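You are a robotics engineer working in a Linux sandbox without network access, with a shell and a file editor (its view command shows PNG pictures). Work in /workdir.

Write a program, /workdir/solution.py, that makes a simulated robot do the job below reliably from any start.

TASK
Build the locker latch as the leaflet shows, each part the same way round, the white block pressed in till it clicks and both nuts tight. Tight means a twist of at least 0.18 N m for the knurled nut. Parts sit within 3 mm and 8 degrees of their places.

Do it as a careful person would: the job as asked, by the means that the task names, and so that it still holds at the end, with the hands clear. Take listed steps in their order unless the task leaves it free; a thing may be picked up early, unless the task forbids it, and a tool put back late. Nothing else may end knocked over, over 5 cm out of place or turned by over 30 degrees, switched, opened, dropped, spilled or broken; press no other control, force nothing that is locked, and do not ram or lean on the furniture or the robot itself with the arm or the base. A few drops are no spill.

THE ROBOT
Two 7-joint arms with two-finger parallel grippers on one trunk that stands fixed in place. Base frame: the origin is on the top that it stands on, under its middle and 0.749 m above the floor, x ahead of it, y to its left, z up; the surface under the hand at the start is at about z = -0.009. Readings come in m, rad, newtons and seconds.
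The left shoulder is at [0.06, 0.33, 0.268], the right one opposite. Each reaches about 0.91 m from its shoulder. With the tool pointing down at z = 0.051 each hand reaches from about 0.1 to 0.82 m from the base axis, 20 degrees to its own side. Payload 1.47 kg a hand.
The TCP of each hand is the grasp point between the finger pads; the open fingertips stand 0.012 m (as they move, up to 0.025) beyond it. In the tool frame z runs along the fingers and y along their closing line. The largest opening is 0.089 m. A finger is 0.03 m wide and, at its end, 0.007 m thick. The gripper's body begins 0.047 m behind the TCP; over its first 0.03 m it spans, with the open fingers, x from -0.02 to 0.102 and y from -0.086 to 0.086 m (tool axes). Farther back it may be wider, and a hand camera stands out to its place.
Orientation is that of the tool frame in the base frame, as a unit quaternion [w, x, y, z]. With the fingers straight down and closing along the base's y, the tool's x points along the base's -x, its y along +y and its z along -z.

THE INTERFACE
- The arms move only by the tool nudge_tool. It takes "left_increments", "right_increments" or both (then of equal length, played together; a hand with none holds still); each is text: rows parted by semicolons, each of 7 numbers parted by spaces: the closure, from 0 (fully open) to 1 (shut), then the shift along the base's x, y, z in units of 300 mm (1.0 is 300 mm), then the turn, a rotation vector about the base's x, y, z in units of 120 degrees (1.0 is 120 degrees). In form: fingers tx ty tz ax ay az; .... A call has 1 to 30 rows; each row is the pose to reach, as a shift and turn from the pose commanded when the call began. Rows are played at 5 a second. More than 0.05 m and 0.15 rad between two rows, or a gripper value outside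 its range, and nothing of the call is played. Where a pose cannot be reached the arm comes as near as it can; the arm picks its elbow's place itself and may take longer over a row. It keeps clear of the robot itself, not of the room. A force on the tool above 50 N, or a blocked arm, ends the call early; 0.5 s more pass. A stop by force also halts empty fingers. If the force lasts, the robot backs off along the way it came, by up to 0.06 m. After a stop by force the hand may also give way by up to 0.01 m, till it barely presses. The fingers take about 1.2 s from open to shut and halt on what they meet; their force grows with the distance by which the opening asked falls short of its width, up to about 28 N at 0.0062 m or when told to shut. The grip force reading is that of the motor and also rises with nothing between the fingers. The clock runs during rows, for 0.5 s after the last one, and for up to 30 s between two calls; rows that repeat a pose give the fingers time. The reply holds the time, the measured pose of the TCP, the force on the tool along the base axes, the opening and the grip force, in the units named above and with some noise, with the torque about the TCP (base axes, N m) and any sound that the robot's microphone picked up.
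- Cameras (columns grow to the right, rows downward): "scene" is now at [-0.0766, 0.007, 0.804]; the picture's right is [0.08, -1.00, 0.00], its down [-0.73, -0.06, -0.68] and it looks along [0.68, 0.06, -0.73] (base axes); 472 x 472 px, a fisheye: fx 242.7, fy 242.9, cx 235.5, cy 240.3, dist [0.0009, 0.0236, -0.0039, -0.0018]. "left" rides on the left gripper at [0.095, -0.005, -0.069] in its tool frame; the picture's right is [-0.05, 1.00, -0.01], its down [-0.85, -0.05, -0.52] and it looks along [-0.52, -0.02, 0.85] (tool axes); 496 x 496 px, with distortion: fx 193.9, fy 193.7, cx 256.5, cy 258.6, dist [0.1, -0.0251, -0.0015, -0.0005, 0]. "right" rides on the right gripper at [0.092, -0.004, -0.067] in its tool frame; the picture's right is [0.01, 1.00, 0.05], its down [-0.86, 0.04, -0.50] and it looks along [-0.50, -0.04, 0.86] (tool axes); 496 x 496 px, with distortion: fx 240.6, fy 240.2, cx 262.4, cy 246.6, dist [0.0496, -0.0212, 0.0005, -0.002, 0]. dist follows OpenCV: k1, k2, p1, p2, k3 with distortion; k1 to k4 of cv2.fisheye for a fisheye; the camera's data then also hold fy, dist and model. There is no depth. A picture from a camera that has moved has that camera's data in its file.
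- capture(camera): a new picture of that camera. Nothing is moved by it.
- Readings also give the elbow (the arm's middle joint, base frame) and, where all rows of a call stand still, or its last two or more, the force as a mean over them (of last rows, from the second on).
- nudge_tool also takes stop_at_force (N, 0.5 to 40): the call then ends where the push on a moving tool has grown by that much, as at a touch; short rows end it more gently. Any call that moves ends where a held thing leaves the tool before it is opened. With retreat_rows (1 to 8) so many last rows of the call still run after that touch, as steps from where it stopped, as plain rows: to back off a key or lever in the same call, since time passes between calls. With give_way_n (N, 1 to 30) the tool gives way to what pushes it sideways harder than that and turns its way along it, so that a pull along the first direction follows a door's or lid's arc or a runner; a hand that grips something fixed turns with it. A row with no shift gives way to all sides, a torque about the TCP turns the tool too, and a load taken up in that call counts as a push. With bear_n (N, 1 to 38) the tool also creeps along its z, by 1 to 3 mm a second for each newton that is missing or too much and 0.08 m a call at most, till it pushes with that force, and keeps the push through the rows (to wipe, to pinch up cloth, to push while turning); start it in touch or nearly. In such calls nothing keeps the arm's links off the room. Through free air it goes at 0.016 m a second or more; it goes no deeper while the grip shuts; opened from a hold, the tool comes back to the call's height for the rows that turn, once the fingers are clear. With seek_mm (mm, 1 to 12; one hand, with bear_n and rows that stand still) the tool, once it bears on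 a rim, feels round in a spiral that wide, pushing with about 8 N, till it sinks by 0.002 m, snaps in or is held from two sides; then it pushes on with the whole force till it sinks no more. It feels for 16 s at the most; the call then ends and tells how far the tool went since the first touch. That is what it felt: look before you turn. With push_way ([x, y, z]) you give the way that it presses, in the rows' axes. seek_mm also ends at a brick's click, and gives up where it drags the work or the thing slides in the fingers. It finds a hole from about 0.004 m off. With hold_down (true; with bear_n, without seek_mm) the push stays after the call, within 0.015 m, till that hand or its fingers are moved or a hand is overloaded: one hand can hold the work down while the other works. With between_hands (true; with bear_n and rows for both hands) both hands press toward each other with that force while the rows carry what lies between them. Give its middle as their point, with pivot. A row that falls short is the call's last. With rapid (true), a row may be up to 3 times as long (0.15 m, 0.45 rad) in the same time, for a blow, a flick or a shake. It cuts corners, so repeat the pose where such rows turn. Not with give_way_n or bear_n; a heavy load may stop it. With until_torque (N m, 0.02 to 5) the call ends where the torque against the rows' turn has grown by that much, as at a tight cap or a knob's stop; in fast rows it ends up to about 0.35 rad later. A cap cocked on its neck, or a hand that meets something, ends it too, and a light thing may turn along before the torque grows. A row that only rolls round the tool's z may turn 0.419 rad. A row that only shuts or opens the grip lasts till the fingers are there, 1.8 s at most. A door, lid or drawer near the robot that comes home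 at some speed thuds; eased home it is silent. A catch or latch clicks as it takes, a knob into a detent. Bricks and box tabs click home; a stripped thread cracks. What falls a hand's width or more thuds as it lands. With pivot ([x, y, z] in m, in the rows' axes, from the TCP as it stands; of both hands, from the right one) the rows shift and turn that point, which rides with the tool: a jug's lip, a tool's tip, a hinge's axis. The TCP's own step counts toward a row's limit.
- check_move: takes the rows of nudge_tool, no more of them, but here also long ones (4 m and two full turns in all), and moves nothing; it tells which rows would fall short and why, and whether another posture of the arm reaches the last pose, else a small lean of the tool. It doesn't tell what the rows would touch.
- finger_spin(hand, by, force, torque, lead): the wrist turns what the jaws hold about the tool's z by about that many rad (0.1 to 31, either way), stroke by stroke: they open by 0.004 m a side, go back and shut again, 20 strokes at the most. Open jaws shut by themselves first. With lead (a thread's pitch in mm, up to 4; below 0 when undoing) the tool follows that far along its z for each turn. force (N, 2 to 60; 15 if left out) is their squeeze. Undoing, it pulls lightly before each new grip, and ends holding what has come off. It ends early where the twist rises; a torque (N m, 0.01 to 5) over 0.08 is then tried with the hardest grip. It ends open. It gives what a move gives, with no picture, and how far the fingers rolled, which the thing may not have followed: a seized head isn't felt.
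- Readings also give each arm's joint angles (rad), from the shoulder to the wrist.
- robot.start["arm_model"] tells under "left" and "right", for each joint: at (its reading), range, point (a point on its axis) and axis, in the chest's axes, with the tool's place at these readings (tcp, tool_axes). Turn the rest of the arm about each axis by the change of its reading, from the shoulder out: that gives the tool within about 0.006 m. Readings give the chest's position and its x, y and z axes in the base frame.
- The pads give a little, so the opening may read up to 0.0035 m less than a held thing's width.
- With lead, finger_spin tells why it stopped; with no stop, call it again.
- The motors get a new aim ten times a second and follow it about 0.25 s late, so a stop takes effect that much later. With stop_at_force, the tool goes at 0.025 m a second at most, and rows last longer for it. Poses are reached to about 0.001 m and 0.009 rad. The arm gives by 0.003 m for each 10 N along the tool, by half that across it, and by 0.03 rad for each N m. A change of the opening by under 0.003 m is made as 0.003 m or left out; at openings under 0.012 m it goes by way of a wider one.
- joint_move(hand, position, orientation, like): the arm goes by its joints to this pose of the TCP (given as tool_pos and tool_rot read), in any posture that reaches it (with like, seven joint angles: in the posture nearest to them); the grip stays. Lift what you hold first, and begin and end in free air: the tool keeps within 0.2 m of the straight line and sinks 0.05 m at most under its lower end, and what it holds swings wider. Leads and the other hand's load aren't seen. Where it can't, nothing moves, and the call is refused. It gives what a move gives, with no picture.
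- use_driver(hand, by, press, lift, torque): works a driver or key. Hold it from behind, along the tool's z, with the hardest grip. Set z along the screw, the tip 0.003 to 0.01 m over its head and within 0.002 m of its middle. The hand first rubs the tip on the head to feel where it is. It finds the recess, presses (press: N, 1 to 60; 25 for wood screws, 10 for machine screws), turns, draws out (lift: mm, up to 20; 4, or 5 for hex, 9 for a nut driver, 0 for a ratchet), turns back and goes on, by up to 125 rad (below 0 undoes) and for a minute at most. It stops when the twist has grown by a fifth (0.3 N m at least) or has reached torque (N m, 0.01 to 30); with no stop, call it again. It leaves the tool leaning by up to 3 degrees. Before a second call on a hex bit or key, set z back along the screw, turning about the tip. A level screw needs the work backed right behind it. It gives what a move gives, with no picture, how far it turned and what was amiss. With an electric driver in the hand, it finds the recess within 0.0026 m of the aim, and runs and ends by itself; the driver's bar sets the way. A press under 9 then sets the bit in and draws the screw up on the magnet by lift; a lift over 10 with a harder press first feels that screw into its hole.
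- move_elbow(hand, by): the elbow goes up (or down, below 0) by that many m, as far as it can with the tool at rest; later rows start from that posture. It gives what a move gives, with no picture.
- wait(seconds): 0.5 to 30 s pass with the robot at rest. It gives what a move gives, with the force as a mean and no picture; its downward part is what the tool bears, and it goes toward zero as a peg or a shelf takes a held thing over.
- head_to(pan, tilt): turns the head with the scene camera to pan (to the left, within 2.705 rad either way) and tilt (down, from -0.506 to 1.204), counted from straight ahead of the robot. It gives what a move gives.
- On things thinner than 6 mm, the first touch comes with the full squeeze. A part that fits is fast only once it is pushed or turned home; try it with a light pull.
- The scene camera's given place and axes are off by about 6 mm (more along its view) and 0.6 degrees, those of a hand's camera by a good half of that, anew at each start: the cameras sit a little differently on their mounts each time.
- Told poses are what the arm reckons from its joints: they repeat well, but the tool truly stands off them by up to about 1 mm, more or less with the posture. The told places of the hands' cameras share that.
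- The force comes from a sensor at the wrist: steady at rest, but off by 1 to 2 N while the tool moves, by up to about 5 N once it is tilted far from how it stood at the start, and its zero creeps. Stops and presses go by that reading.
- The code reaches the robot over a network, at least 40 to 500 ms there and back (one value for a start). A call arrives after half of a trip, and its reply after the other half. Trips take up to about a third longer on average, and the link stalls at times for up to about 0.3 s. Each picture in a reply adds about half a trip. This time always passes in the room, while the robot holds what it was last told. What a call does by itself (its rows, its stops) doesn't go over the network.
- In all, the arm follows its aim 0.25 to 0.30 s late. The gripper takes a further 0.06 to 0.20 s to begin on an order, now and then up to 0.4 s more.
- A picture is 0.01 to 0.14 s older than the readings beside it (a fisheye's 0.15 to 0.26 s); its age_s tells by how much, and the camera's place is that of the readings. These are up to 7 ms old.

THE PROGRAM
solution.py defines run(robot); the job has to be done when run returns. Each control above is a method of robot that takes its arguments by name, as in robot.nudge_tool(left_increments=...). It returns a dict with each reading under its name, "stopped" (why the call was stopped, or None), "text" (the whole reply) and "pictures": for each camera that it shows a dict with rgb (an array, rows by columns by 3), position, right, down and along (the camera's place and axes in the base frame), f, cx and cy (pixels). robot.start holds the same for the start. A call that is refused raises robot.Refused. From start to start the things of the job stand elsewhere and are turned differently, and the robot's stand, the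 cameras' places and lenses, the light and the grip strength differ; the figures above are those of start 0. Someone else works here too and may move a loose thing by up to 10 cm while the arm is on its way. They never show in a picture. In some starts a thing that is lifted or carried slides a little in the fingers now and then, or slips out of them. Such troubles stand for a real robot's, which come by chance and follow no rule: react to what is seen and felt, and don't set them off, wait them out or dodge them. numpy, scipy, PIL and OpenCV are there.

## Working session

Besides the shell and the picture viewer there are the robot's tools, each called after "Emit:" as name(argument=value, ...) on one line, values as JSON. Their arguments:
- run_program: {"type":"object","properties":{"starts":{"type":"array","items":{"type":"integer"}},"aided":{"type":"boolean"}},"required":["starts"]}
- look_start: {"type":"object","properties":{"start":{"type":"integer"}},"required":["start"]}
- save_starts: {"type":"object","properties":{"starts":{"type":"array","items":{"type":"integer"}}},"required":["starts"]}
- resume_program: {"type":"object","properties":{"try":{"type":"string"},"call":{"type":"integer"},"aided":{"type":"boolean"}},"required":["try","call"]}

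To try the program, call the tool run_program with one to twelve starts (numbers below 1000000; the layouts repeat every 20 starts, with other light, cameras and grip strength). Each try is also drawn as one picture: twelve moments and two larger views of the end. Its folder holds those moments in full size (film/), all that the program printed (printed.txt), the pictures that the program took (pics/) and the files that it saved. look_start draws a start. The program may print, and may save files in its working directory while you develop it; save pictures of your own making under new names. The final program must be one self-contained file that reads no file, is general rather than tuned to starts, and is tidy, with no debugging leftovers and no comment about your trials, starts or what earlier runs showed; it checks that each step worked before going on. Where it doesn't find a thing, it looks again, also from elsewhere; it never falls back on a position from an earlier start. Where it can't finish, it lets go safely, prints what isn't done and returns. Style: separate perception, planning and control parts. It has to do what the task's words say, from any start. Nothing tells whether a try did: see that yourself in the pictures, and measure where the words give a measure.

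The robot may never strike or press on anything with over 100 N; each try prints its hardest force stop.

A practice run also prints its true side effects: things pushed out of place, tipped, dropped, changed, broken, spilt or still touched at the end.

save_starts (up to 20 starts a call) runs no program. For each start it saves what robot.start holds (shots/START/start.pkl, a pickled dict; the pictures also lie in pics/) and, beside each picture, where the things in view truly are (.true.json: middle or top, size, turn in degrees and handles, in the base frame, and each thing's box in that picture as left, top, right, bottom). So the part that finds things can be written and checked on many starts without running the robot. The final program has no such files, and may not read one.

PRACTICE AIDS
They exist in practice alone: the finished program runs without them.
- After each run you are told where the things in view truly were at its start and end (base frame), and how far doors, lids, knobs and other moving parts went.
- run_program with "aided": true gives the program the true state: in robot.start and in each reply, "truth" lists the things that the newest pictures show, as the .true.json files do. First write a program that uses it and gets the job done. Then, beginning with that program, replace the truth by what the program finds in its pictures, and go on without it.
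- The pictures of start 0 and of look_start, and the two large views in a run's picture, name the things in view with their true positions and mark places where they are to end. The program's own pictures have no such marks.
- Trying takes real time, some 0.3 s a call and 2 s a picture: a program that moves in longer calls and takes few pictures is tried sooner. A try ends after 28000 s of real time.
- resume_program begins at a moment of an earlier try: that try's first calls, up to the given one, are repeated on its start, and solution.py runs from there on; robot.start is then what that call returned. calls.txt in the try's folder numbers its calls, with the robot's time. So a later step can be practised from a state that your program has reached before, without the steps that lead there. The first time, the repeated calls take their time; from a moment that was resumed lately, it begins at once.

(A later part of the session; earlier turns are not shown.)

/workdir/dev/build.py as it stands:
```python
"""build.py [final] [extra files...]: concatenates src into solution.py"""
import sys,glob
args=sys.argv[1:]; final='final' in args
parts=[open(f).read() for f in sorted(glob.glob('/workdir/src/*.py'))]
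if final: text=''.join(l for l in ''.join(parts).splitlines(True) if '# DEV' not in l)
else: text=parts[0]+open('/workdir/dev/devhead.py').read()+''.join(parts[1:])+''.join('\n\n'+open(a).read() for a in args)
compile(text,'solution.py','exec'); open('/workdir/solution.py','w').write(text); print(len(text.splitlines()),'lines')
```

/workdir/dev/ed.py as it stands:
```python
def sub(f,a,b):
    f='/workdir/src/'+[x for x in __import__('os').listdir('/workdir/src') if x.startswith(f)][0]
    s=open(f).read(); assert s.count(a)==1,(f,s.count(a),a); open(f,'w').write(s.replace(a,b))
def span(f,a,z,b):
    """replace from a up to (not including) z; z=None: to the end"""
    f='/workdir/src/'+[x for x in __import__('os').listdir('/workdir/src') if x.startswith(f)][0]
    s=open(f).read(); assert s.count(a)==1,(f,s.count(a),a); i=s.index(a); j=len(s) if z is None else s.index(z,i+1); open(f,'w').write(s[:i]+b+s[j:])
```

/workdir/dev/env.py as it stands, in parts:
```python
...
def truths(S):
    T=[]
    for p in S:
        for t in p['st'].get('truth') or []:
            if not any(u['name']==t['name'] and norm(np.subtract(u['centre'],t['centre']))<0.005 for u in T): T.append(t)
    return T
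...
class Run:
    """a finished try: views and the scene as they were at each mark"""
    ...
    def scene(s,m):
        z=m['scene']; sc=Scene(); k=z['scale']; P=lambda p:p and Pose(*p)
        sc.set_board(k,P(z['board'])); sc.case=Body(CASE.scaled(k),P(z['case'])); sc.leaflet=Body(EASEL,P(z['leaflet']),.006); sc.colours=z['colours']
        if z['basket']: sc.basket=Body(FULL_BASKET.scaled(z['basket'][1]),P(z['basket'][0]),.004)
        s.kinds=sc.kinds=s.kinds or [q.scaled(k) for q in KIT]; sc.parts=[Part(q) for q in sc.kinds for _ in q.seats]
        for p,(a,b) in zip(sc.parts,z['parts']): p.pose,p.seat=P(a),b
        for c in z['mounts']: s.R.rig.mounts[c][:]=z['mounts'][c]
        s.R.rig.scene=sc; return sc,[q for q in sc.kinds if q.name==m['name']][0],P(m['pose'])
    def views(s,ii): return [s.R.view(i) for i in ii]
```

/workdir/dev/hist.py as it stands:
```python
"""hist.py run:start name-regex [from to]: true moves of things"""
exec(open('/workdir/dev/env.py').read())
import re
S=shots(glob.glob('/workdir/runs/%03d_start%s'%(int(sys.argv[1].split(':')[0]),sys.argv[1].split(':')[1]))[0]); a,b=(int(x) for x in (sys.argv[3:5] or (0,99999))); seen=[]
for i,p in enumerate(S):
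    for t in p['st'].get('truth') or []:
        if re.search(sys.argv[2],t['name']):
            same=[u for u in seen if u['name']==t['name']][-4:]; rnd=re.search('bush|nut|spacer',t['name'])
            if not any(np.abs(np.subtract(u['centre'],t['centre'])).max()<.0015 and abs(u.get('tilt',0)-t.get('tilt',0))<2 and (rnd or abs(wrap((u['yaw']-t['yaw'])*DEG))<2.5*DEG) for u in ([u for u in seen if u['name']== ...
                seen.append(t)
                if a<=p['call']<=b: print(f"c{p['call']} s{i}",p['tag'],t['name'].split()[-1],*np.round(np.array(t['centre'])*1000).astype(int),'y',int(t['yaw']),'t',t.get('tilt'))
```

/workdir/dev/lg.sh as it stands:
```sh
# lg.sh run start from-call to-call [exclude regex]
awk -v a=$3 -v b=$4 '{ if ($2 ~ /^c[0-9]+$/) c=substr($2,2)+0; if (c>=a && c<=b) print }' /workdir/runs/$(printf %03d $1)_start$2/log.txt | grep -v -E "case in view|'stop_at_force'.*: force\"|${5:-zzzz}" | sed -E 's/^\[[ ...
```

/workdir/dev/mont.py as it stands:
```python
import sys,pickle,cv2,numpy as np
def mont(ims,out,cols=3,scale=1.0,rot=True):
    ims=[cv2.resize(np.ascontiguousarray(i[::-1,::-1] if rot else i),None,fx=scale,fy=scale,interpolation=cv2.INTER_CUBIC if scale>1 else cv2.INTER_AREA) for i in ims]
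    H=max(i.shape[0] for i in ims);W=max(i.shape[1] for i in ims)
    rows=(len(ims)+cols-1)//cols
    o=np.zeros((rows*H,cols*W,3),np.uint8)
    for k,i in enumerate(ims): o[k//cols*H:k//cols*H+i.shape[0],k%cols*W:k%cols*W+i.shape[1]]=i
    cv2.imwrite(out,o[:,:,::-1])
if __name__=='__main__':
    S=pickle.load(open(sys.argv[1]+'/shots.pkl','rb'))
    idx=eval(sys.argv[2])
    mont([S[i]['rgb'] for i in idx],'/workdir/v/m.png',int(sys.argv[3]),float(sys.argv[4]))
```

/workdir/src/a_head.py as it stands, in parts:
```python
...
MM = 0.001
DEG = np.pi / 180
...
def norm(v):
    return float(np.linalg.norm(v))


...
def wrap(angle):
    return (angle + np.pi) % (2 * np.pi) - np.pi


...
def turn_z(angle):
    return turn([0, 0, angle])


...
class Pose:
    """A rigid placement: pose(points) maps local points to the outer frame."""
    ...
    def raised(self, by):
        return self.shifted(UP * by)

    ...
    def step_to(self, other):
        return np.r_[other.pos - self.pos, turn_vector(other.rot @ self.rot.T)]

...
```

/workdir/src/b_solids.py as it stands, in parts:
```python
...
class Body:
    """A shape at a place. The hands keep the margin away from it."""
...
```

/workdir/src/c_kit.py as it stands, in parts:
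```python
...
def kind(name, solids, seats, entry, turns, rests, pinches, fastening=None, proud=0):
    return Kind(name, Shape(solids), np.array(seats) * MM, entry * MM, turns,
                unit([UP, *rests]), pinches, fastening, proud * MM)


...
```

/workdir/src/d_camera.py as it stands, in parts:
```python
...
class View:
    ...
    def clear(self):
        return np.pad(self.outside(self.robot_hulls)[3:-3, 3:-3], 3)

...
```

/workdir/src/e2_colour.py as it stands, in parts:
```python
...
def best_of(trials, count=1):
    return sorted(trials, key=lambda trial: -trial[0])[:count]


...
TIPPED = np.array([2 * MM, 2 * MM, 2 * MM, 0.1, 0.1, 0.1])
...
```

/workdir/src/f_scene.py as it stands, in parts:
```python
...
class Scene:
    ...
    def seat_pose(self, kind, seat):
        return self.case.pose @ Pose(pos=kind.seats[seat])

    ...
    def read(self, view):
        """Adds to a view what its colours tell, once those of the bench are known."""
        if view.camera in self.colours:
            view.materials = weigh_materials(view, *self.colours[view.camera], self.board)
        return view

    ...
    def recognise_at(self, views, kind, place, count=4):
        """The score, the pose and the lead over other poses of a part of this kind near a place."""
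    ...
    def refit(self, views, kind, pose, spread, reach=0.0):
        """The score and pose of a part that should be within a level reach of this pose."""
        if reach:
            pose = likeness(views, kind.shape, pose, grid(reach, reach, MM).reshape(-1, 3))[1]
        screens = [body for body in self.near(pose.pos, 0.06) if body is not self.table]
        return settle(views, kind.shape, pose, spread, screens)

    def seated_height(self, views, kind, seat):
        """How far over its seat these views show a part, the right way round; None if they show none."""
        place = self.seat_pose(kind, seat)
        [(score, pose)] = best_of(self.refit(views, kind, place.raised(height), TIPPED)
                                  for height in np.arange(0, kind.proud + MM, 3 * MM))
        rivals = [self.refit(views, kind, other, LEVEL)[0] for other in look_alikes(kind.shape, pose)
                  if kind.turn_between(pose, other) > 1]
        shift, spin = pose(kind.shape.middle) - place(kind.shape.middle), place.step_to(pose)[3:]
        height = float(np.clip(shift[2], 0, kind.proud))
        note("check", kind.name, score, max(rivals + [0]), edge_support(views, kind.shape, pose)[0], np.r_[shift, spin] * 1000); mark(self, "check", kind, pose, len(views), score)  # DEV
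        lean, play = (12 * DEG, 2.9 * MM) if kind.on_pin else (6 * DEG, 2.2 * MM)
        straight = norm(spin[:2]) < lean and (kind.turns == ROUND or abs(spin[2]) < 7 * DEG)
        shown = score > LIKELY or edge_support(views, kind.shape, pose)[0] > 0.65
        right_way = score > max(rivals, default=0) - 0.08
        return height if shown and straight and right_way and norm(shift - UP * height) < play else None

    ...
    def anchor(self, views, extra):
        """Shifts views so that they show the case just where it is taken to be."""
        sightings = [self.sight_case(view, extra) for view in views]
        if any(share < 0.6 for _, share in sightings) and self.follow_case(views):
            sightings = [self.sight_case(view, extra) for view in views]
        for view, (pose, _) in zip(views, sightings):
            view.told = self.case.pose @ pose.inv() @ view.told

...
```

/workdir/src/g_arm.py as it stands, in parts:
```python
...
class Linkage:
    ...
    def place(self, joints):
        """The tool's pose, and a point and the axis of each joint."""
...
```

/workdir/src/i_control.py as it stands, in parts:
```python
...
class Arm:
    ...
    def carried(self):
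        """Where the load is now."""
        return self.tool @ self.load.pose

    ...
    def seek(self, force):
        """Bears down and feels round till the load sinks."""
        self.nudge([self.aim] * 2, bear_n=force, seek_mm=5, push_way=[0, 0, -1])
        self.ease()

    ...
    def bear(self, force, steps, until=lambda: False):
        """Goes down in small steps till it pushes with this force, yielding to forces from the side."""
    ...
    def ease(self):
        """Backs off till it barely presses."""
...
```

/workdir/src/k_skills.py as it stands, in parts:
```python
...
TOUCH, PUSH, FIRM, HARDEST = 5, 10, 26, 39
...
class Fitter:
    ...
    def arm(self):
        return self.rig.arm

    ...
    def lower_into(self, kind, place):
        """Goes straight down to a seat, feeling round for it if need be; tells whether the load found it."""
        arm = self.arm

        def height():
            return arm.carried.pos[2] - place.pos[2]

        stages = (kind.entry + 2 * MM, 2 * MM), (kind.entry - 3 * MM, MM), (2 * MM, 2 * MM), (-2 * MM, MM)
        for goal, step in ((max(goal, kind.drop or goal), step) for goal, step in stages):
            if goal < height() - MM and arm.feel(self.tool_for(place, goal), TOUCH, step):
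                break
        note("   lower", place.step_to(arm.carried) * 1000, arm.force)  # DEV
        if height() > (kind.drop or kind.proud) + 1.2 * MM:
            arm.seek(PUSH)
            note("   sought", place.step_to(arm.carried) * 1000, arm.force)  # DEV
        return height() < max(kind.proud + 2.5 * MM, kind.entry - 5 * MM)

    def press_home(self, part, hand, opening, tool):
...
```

```bash
cd /workdir; cat src/e1_search.py | sed -n 1,104p; sed -n 100,189p src/e2_colour.py
```

```text
# =============================================================================
# Perception: searching pictures for things
# =============================================================================

def spot_case(view):
    """The rough pose of the case in an overview: dark pockets inside a wooden frame."""
    step = 2.5 * MM
    cells = grid(0.35, 0.5, step) + [0.38, 0, 0.01]
    pixels = view.project(cells)
    colours = sample(view.colours, pixels)
    detail = np.clip(colours - cv2.GaussianBlur(colours, (0, 0), 4), -0.15, 0.15)
    detail *= view.sees(pixels)[..., None]
    plan = grid(0.125, 0.125, step) / USUAL_SCALE
    distance, solid = CASE_IN_JIG.cast(plan.reshape(-1, 3) + UP, -UP[None])
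    seen = np.where(np.isfinite(distance), CASE_IN_JIG.materials[solid], "").reshape(plan.shape[:2])
    best = -np.inf, None
    for yaw in range(0, 360, 3):
        score = sum(cv2.filter2D(channel, -1, ndimage.rotate(np.float32(seen == material), -yaw,
                                                             reshape=False, order=1))
                    for material, channel in (("wood", detail[..., 2]), ("black", -detail[..., 0])))
        if score.max() > best[0]:
            best = score.max(), level_pose(cells.reshape(-1, 3)[score.argmax()] - 6 * MM * UP, yaw * DEG)
    return best[1]


def sweep_edges(view, shape, pose, shifts, step):
    """For each shift of a shape, how well its edges lie along the view's, from -1 to 1."""
    index, crease = shape.visible_edges(pose.local(view.pose.pos))
    index = index[~crease]
    index = index[::len(index) // 150 + 1]
    world = pose(shape.points[index])
    along = unit(view.project(world + shape.tangents[index] @ pose.rot.T * MM) - view.project(world))
    double = np.c_[along[:, 1] ** 2 - along[:, 0] ** 2, -2 * along[:, 0] * along[:, 1]]
    blur = 1 if step < 2.5 * view.pixel_size(pose(shape.middle)) else 2
    grain = view.grain(blur, view.project(world + shifts[:, None]))
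    return np.average((grain * double).sum(axis=2), axis=1, weights=shape.lengths[index])


def search_edges(views, shape, pose, half, yaws, step):
    """The level shift and turn of a pose that puts a shape best on the edges in the views."""
    shifts = grid(*half, step).reshape(-1, 3) @ turn_z(pose.yaw).T
    best = -np.inf, pose
    for yaw in yaws:
        turned = Pose(turn_z(yaw) @ pose.rot, pose.pos)
        scores = sum(sweep_edges(view, shape, turned, shifts, step) for view in views)
        if scores.max() > best[0]:
            best = scores.max(), turned.shifted(shifts[scores.argmax()])
    return best[1]


def case_in_view(view, shape, starts):
    """The case's pose as one view alone tells it, fitted from the best of some starts, and its support."""
    poses = [fit_pose([view], shape, start, [0.01] * 3 + [0.02, 0.02, 0.04], reaches)
             for start in starts for reaches in ((8, 6, 4, 3, 2, 1.5), (3, 2, 1.5))]
    return max(((pose, edge_support([view], shape, pose)[0]) for pose in poses), key=lambda fit: fit[1])


def fingers_in_view(view, tool):
    """The pose that the open fingers seem to have."""
    pose = search_edges([view], OPEN_FINGERS, tool, (0.015, 0.015), [0], 1.5 * MM)
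    return fit_pose([view], OPEN_FINGERS, pose, [0.005] * 3 + [0.01] * 3, (8, 6, 4, 3, 2))


def calibrate(views, hand_views, rough):
    """Finds the kit's scale and the case's pose, and sets the mounts of the cameras.

    The views of the case may stand a little off their told places, as the arms do.
    Each hand view comes with the tool's pose. Also gives the views that agree.
    """
    mounts, first = [view.mount for view, _ in hand_views], 7 + 6 * len(hand_views)
    fingers = [(EdgeMatch(view, OPEN_FINGERS, fingers_in_view(view, tool), 2), tool) for view, tool in hand_views]
    spread = np.r_[0.05, [0.02] * 3, 0, 0, 0.05, ([0.005] * 3 + [0.008] * 3) * len(mounts),
                   ([0.12 * MM] * 3 + [0.0005] * 3) * len(views)]

    def apply(unknowns):
        for mount, values in zip(mounts, unknowns[7:first].reshape(-1, 6)):
            mount[:] = values
        return [rough.stepped(unknowns[1:7] + off) for off in unknowns[first:].reshape(-1, 6)]

    def misses(unknowns):
        scale = (USUAL_SCALE + unknowns[0]) / size
        return np.concatenate([match.misses(pose, scale) for match, pose in zip(matches, apply(unknowns))]
                              + [match.misses(tool) for match, tool in fingers])

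    poses = [search_edges([view], USUAL_CASE, rough, (0.03, 0.03), np.arange(-4, 5, 2) * DEG, 2.5 * MM)
             for view in views]
    unknowns, shape, size = np.zeros(len(spread)), USUAL_CASE, USUAL_SCALE
    for depths in ((-7 * MM, 0, 7 * MM), (0,), (0,)):
        fits = [case_in_view(view, shape, [pose.shifted(unit(pose.pos - view.pose.pos) * depth) for depth in depths])
                for view, pose in zip(views, poses)]
        agree = [support > max(0.35, *(0.85 * fit[1] for fit, other in zip(fits, views) if other.camera == view.camera))
                 for view, (_, support) in zip(views, fits)]
        note("   case in views", np.array([f[1] for f in fits]))  # DEV
        matches = [EdgeMatch(view, shape, pose, 2) for view, (pose, _) in zip(views, fits)]
        weights = np.concatenate([match.weights * good for match, good in zip(matches, agree)]
                                 + [2 * match.weights for match, _ in fingers])
        for tolerance in (30, 5, 1.5, 0.9):
            unknowns = robust_solve(misses, weights, unknowns, spread, tolerance)
        poses, size = apply(unknowns), USUAL_SCALE + unknowns[0]
        shape = CASE_IN_JIG.scaled(size)
    note("calibrated", size, np.ravel(mounts) * 1000, "jitter", unknowns[first:].reshape(-1, 6).std(0) * 1000)  # DEV
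    return size, rough.stepped(unknowns[1:7]), list(itertools.compress(views, agree))
    match = view.materials[layer, rows[:, inside], columns[:, inside]] @ weights
    spill = np.maximum(view.materials[layers[0], rows[:, ring], columns[:, ring]], 0).sum(axis=1)
    return (match - 1.3 * spill / (ring.sum() + 1)) / 100


def likeness(views, shape, pose, shifts):
    """The best score of a shape over these shifts, and its pose there."""
    scores = np.mean([sweep_colours(view, shape, pose, shifts) + sweep_edges(view, shape, pose, shifts, 2 * MM)
                      for view in views], axis=0)
    return scores.max(), pose.shifted(shifts[scores.argmax()])


def best_of(trials, count=1):
    return sorted(trials, key=lambda trial: -trial[0])[:count]


def climb(views, shape, pose):
    """Tips and shifts a shape step by step for as long as it looks more alike."""
    shifts = np.array(list(itertools.product(np.arange(-2, 3) * 1.5 * MM, repeat=3)))
    score, pose = likeness(views, shape, pose, shifts)
    for angle in np.array([6, 6, 6, 4, 4, 2]) * MM / shape.radius:
        pivot = Pose(pos=pose(shape.middle))
        tipped = [pivot @ Pose(turn(axis * angle)) @ pivot.inv() @ pose for axis in (X, -X, Y, -Y, Z, -Z)]
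        [(score, pose)] = best_of([(score, pose), *(likeness(views, shape, p, shifts) for p in tipped)])
    return pose


def settle(views, shape, pose, spread, screens=()):
    """Fits a shape to the edges; gives its score, up to about 2, and its pose.

    A pose gains by each edge that it explains and loses by each that it lacks.
    """
    pose = fit_pose(views, shape, pose, spread, screens=screens)
    share, length = edge_support(views, shape, pose, screens)
    usual = sum(10 * shape.radius / view.pixel_size(pose(shape.middle)) for view in views)
    colours = np.mean([sweep_colours(view, shape, pose, np.zeros((1, 3)), screens) for view in views])
    return colours + 0.3 + (share - 0.3) * length / usual, pose


def look_alikes(shape, pose):
    """The poses that leave the bulk of a shape where it is, but turned over or end for end."""
    bulk = np.vstack([solid.corners for solid in shape.solids if len(solid.corners) < 20] or [shape.corners])
    size, pivot = np.ptp(bulk, axis=0), Pose(pos=(bulk.min(axis=0) + bulk.max(axis=0)) / 2)
    return [pose @ pivot @ Pose(rot) @ pivot.inv() for rot in Rotation.create_group("O").as_matrix()
            if np.abs(np.abs(rot) @ size - size).max() < 3.5 * MM and np.trace(rot) < 2.9]


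LEVEL = np.array([2 * MM, 2 * MM, 0.7 * MM, 0.003, 0.003, 0.1])
TIPPED = np.array([2 * MM, 2 * MM, 2 * MM, 0.1, 0.1, 0.1])


def rough_poses(views, kind, place, levels):
    """The best few ways for a part to lie on one of the levels near a place, with their scores."""
    radius = kind.shape.radius
    across = grid(*[9 * MM + 4 * radius ** 2] * 2, 2 * MM + 0.02 * radius).reshape(-1, 3)
    shifts = np.vstack([across + UP * level for level in levels])
    trials = []
    for up in kind.rests:
        span = 2 * np.pi / (kind.turns if abs(up[2]) > 0.999 else 1)
        for yaw in np.arange(0, span, min(20 * DEG, 8 * MM / radius)):
            trials.append(likeness(views, kind.shape, kind.resting(up, yaw, place * [1, 1, 0]), shifts))
    return best_of(trials, 4)


def recognise(views, kind, place, levels, neighbours):
    """Finds a part near a place, on whatever face it lies or leans.

    Gives its score, its pose, and by how much this beats any other way round.
    A pose loses by floating or by cutting into a neighbour, and gains a little by being upright.
    """
    shape = kind.shape

    def judged(start, spread):
        score, pose = settle(views, shape, start, spread, [b for b in neighbours if b.shape is not TABLE])
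        gap = min(Body(shape, pose).gap(body, 6 * MM) for body in neighbours)
        return score - 0.05 * max(abs(gap) / MM - 1.5, 0) + 0.02 * pose.rot[2, 2], kind.unrolled(pose)

    trials = rough_poses(views[:2], kind, place, levels)
    if trials[0][0] < 0.45:
        return *trials[0], 0
    finds, spread = [judged(start, LEVEL) for _, start in trials], LEVEL
    [(score, pose)] = best_of(finds)
    if len(levels) > 1 or score < 1:
        leaning = [judged(climb(views[:3], shape, start), TIPPED) for _, start in trials[:3]]
        if best_of(leaning)[0][0] > score + 0.08:
            finds, pose, spread = leaning, best_of(leaning)[0][1], TIPPED
    finds += [judged(other, spread) for other in look_alikes(shape, pose) if kind.turn_between(pose, other) > 1]
    [(score, pose)] = best_of(finds)
    rival = max([0, *(value for value, other in finds if kind.turn_between(pose, other) > 1)])
    return score, pose, score - rival
```

```bash
cd /workdir; W=190 bash dev/lg.sh 29 459 688 730; python3 dev/hist.py 29:459 claw 600 1100
```

```text
c696 s150 inspect latch claw [223.73 4.08 13.26] 1.519 0.1811
c696 s150 transfer latch claw seat left 1.156 34.04 23.04 [-21.44 0. 26.05] [0. -0. -1.] [-0. 0. -1.]
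c701 s151 hover 1.464 [0.01 0.19 -0.01 0. 0. -1.1 ]
c703 s151 at grip [0.16 -0.27 0.37 -1.38 1.53 3.66] [0.1 -0.3 0.4]
c704 s151 closed 23.2 23.04 [0.3 -0.3 0.4]
c705 s152 load [-0.27 0.1 0.04 -0.56 5.14 -2.4 ] 0.8816 270.4 23.2
c710 s153 load [-0.17 -0.26 -0.92 -0.26 -5.42 -8.09] 0.8899 277.4 23.2
c710 s153 case [0.69 -0.42 0.6 -0.67 0.63 -2.05] 0.8478
c713 s153 lower [0.74 -0. 11.9 -2.28 1.75 3.69] [-0.6 -0.1 1.2]
c714 s153 > nudge_tool {'bear_n': 10, 'seek_mm': 5, 'push_way': array([0, 0, -1])} {'the left tool went since the first touch': [-0.0035, 0.0, -0.0018]}
c717 s153 sought [-2.16 -0.62 10.38 -24.92 -24.32 14.96] [7.7 -4.4 1.9]
c729 s155 case [-0.4 -0.53 0.35 -1.41 -1.64 -0.66] 0.7044
c729 s155 case [-0.18 -0.5 -0.07 0.02 0.32 -0.28] 0.8125
c729 s155 check latch claw 0.7618 0.7592 0.4174 [-0.65 -0.25 10.59 5.69 -43.8 -35.73]
c710 s152 above claw 311 146 47 y -102 t 0
c726 s153 close claw 309 145 30 y -85 t 3
c870 s157 close claw 310 144 28 y -85 t 11
c963 s159 close claw 313 144 25 y -95 t 10
c1001 s161 close claw 313 143 20 y -97 t 2
```

```bash
cd /workdir; export OMP_NUM_THREADS=1 OPENBLAS_NUM_THREADS=1; python3 - <<'E'
exec(open('/workdir/dev/ed.py').read())
sub('f_','''        [(score, pose)] = best_of(self.refit(views, kind, place.raised(height), TIPPED)
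                                  for height in np.arange(0, kind.proud + MM, 3 * MM))
''','''        yaws = np.arange(-30, 31, 15) * DEG if kind.fastening == "press" else [0]
        [(score, pose)] = best_of(self.refit(views, kind, place.raised(height) @ Pose(turn_z(yaw)), TIPPED)
                                  for height in np.arange(0, kind.proud + MM, 3 * MM) for yaw in yaws)
''')
sub('k_','''        if height() > (kind.drop or kind.proud) + 1.2 * MM:
            arm.seek(PUSH)
            note("   sought", place.step_to(arm.carried) * 1000, arm.force)  # DEV
        return height() < max(kind.proud + 2.5 * MM, kind.entry - 5 * MM)
''','''        if kind.fastening == "press" and height() < kind.entry - MM:
            arm.bear(PUSH, 8, deep_enough)
            arm.ease()
            note("   pushed", place.step_to(arm.carried) * 1000, arm.force)  # DEV
            if height() < kind.entry - 3 * MM:
                return True
        if not deep_enough():
            arm.seek(PUSH)
            note("   sought", place.step_to(arm.carried) * 1000, arm.force)  # DEV
        return height() < max(kind.proud + 2.5 * MM, kind.entry - 5 * MM)
''')
sub('k_','''            return arm.carried.pos[2] - place.pos[2]

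''','''            return arm.carried.pos[2] - place.pos[2]

        def deep_enough():
            return height() < (kind.drop or kind.proud) + 1.2 * MM

''')
E
cat > dev/t_lev.py <<'E'
"""t_lev.py RUNs: rescoring of all lever checks"""
exec(open('/workdir/dev/env.py').read())
cv2.setNumThreads(1)
LOG=[]
def note(*a): LOG.append(a)
for d in sorted(sum((glob.glob('/workdir/runs/%03d_*'%int(a)) if ':' not in a else [Run(a).d] for a in sys.argv[1:]),[])):
    r=Run(d)
    for m in r.M:
        if m['name'] not in('latch claw','latch pawl') or m['what']!='check' or not m['pose']: continue
        sc,k,p=r.scene(m); V=r.views(m['shots']); seat=sc.seat_pose(k,0); c=seat(k.shape.middle); T=[t for t in truths([r.S[i] for i in m['shots']][::-1]) if t['name']==k.name and norm((c-t['centre'])[:2])<.015]
        t0=time.time(); sc.anchor(V,Body(k.shape,seat)); LOG.clear(); h=sc.seated_height(V,k,0); L=LOG[-1]
        print(d[14:],m['call'],k.name[6:],None if h is None else round(h*1000,1),'%.2f %.2f %.2f'%L[2:5],'yaw %.1f'%(L[5][5]/1000/DEG),'true',(round(wrap(T[0]['yaw']*DEG-seat.yaw)/DEG,1),T[0]['tilt']) if T else None,'%.1fs'%(time.time()-t0),flush=True)
        if h is None and T:
            s,q,lead=sc.recognise_at(V,k,np.array(T[0]['centre']),len(V)); print('     recog %.2f %.2f'%(s,lead),seat.step_to(q)*[1000,1000,1000,57.3,57.3,57.3])
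    del r
E
python3 dev/t_lev.py 29:459 29:445
```

```text
029_start445 617 pawl None -0.47 0.00 0.28 yaw 16.9 true None 1.9s
029_start445 629 pawl None -0.52 0.00 0.25 yaw -30.2 true None 4.7s
029_start445 749 pawl 9.3 1.42 0.49 0.77 yaw -1.1 true (-0.7, 4) 1.9s
029_start445 847 pawl 0.1 1.44 0.42 0.73 yaw -0.3 true (-0.7, 2) 2.0s
029_start445 884 claw 6.2 1.33 1.16 0.91 yaw -0.0 true (0.3, 5) 1.9s
029_start445 956 claw 0.4 1.11 0.97 0.74 yaw 0.4 true (0.3, 0) 1.9s
029_start459 651 pawl 2.3 1.47 0.36 0.90 yaw -0.2 true (-0.7, 5) 2.2s
029_start459 687 pawl 0.1 1.44 0.34 0.85 yaw 0.1 true (0.3, 0) 1.9s
029_start459 729 claw None 1.59 1.38 0.93 yaw 16.5 true (16.3, 3) 1.9s
     recog 1.33 0.21 [-1.03 -0.41  9.8  -0.02 -0.12 16.29]
029_start459 801 claw None 1.55 1.38 0.95 yaw 16.8 true (16.3, 4) 1.9s
     recog 1.35 0.22 [-0.2  -0.64  9.19  3.4  -1.83 16.79]
029_start459 873 claw None 1.29 1.14 0.64 yaw 14.4 true (16.3, 11) 2.0s
     recog 1.11 0.11 [ 0.32 -0.77  8.03 -0.02 -6.73 15.  ]
029_start459 966 claw 6.2 1.52 1.31 0.90 yaw 5.9 true (6.3, 10) 1.9s
029_start459 1004 claw 1.1 1.45 1.29 0.89 yaw 4.0 true (4.3, 2) 2.0s
```

```bash
cd /workdir; python3 dev/build.py; python3 dev/lint.py | tail -5
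```

```text
2773 lines
undefined set()
unused ['run', '__call__', '__matmul__']
attrs {'self.__dict__'}
long [140, 143, 147, 150, 159, 160, 161]
```

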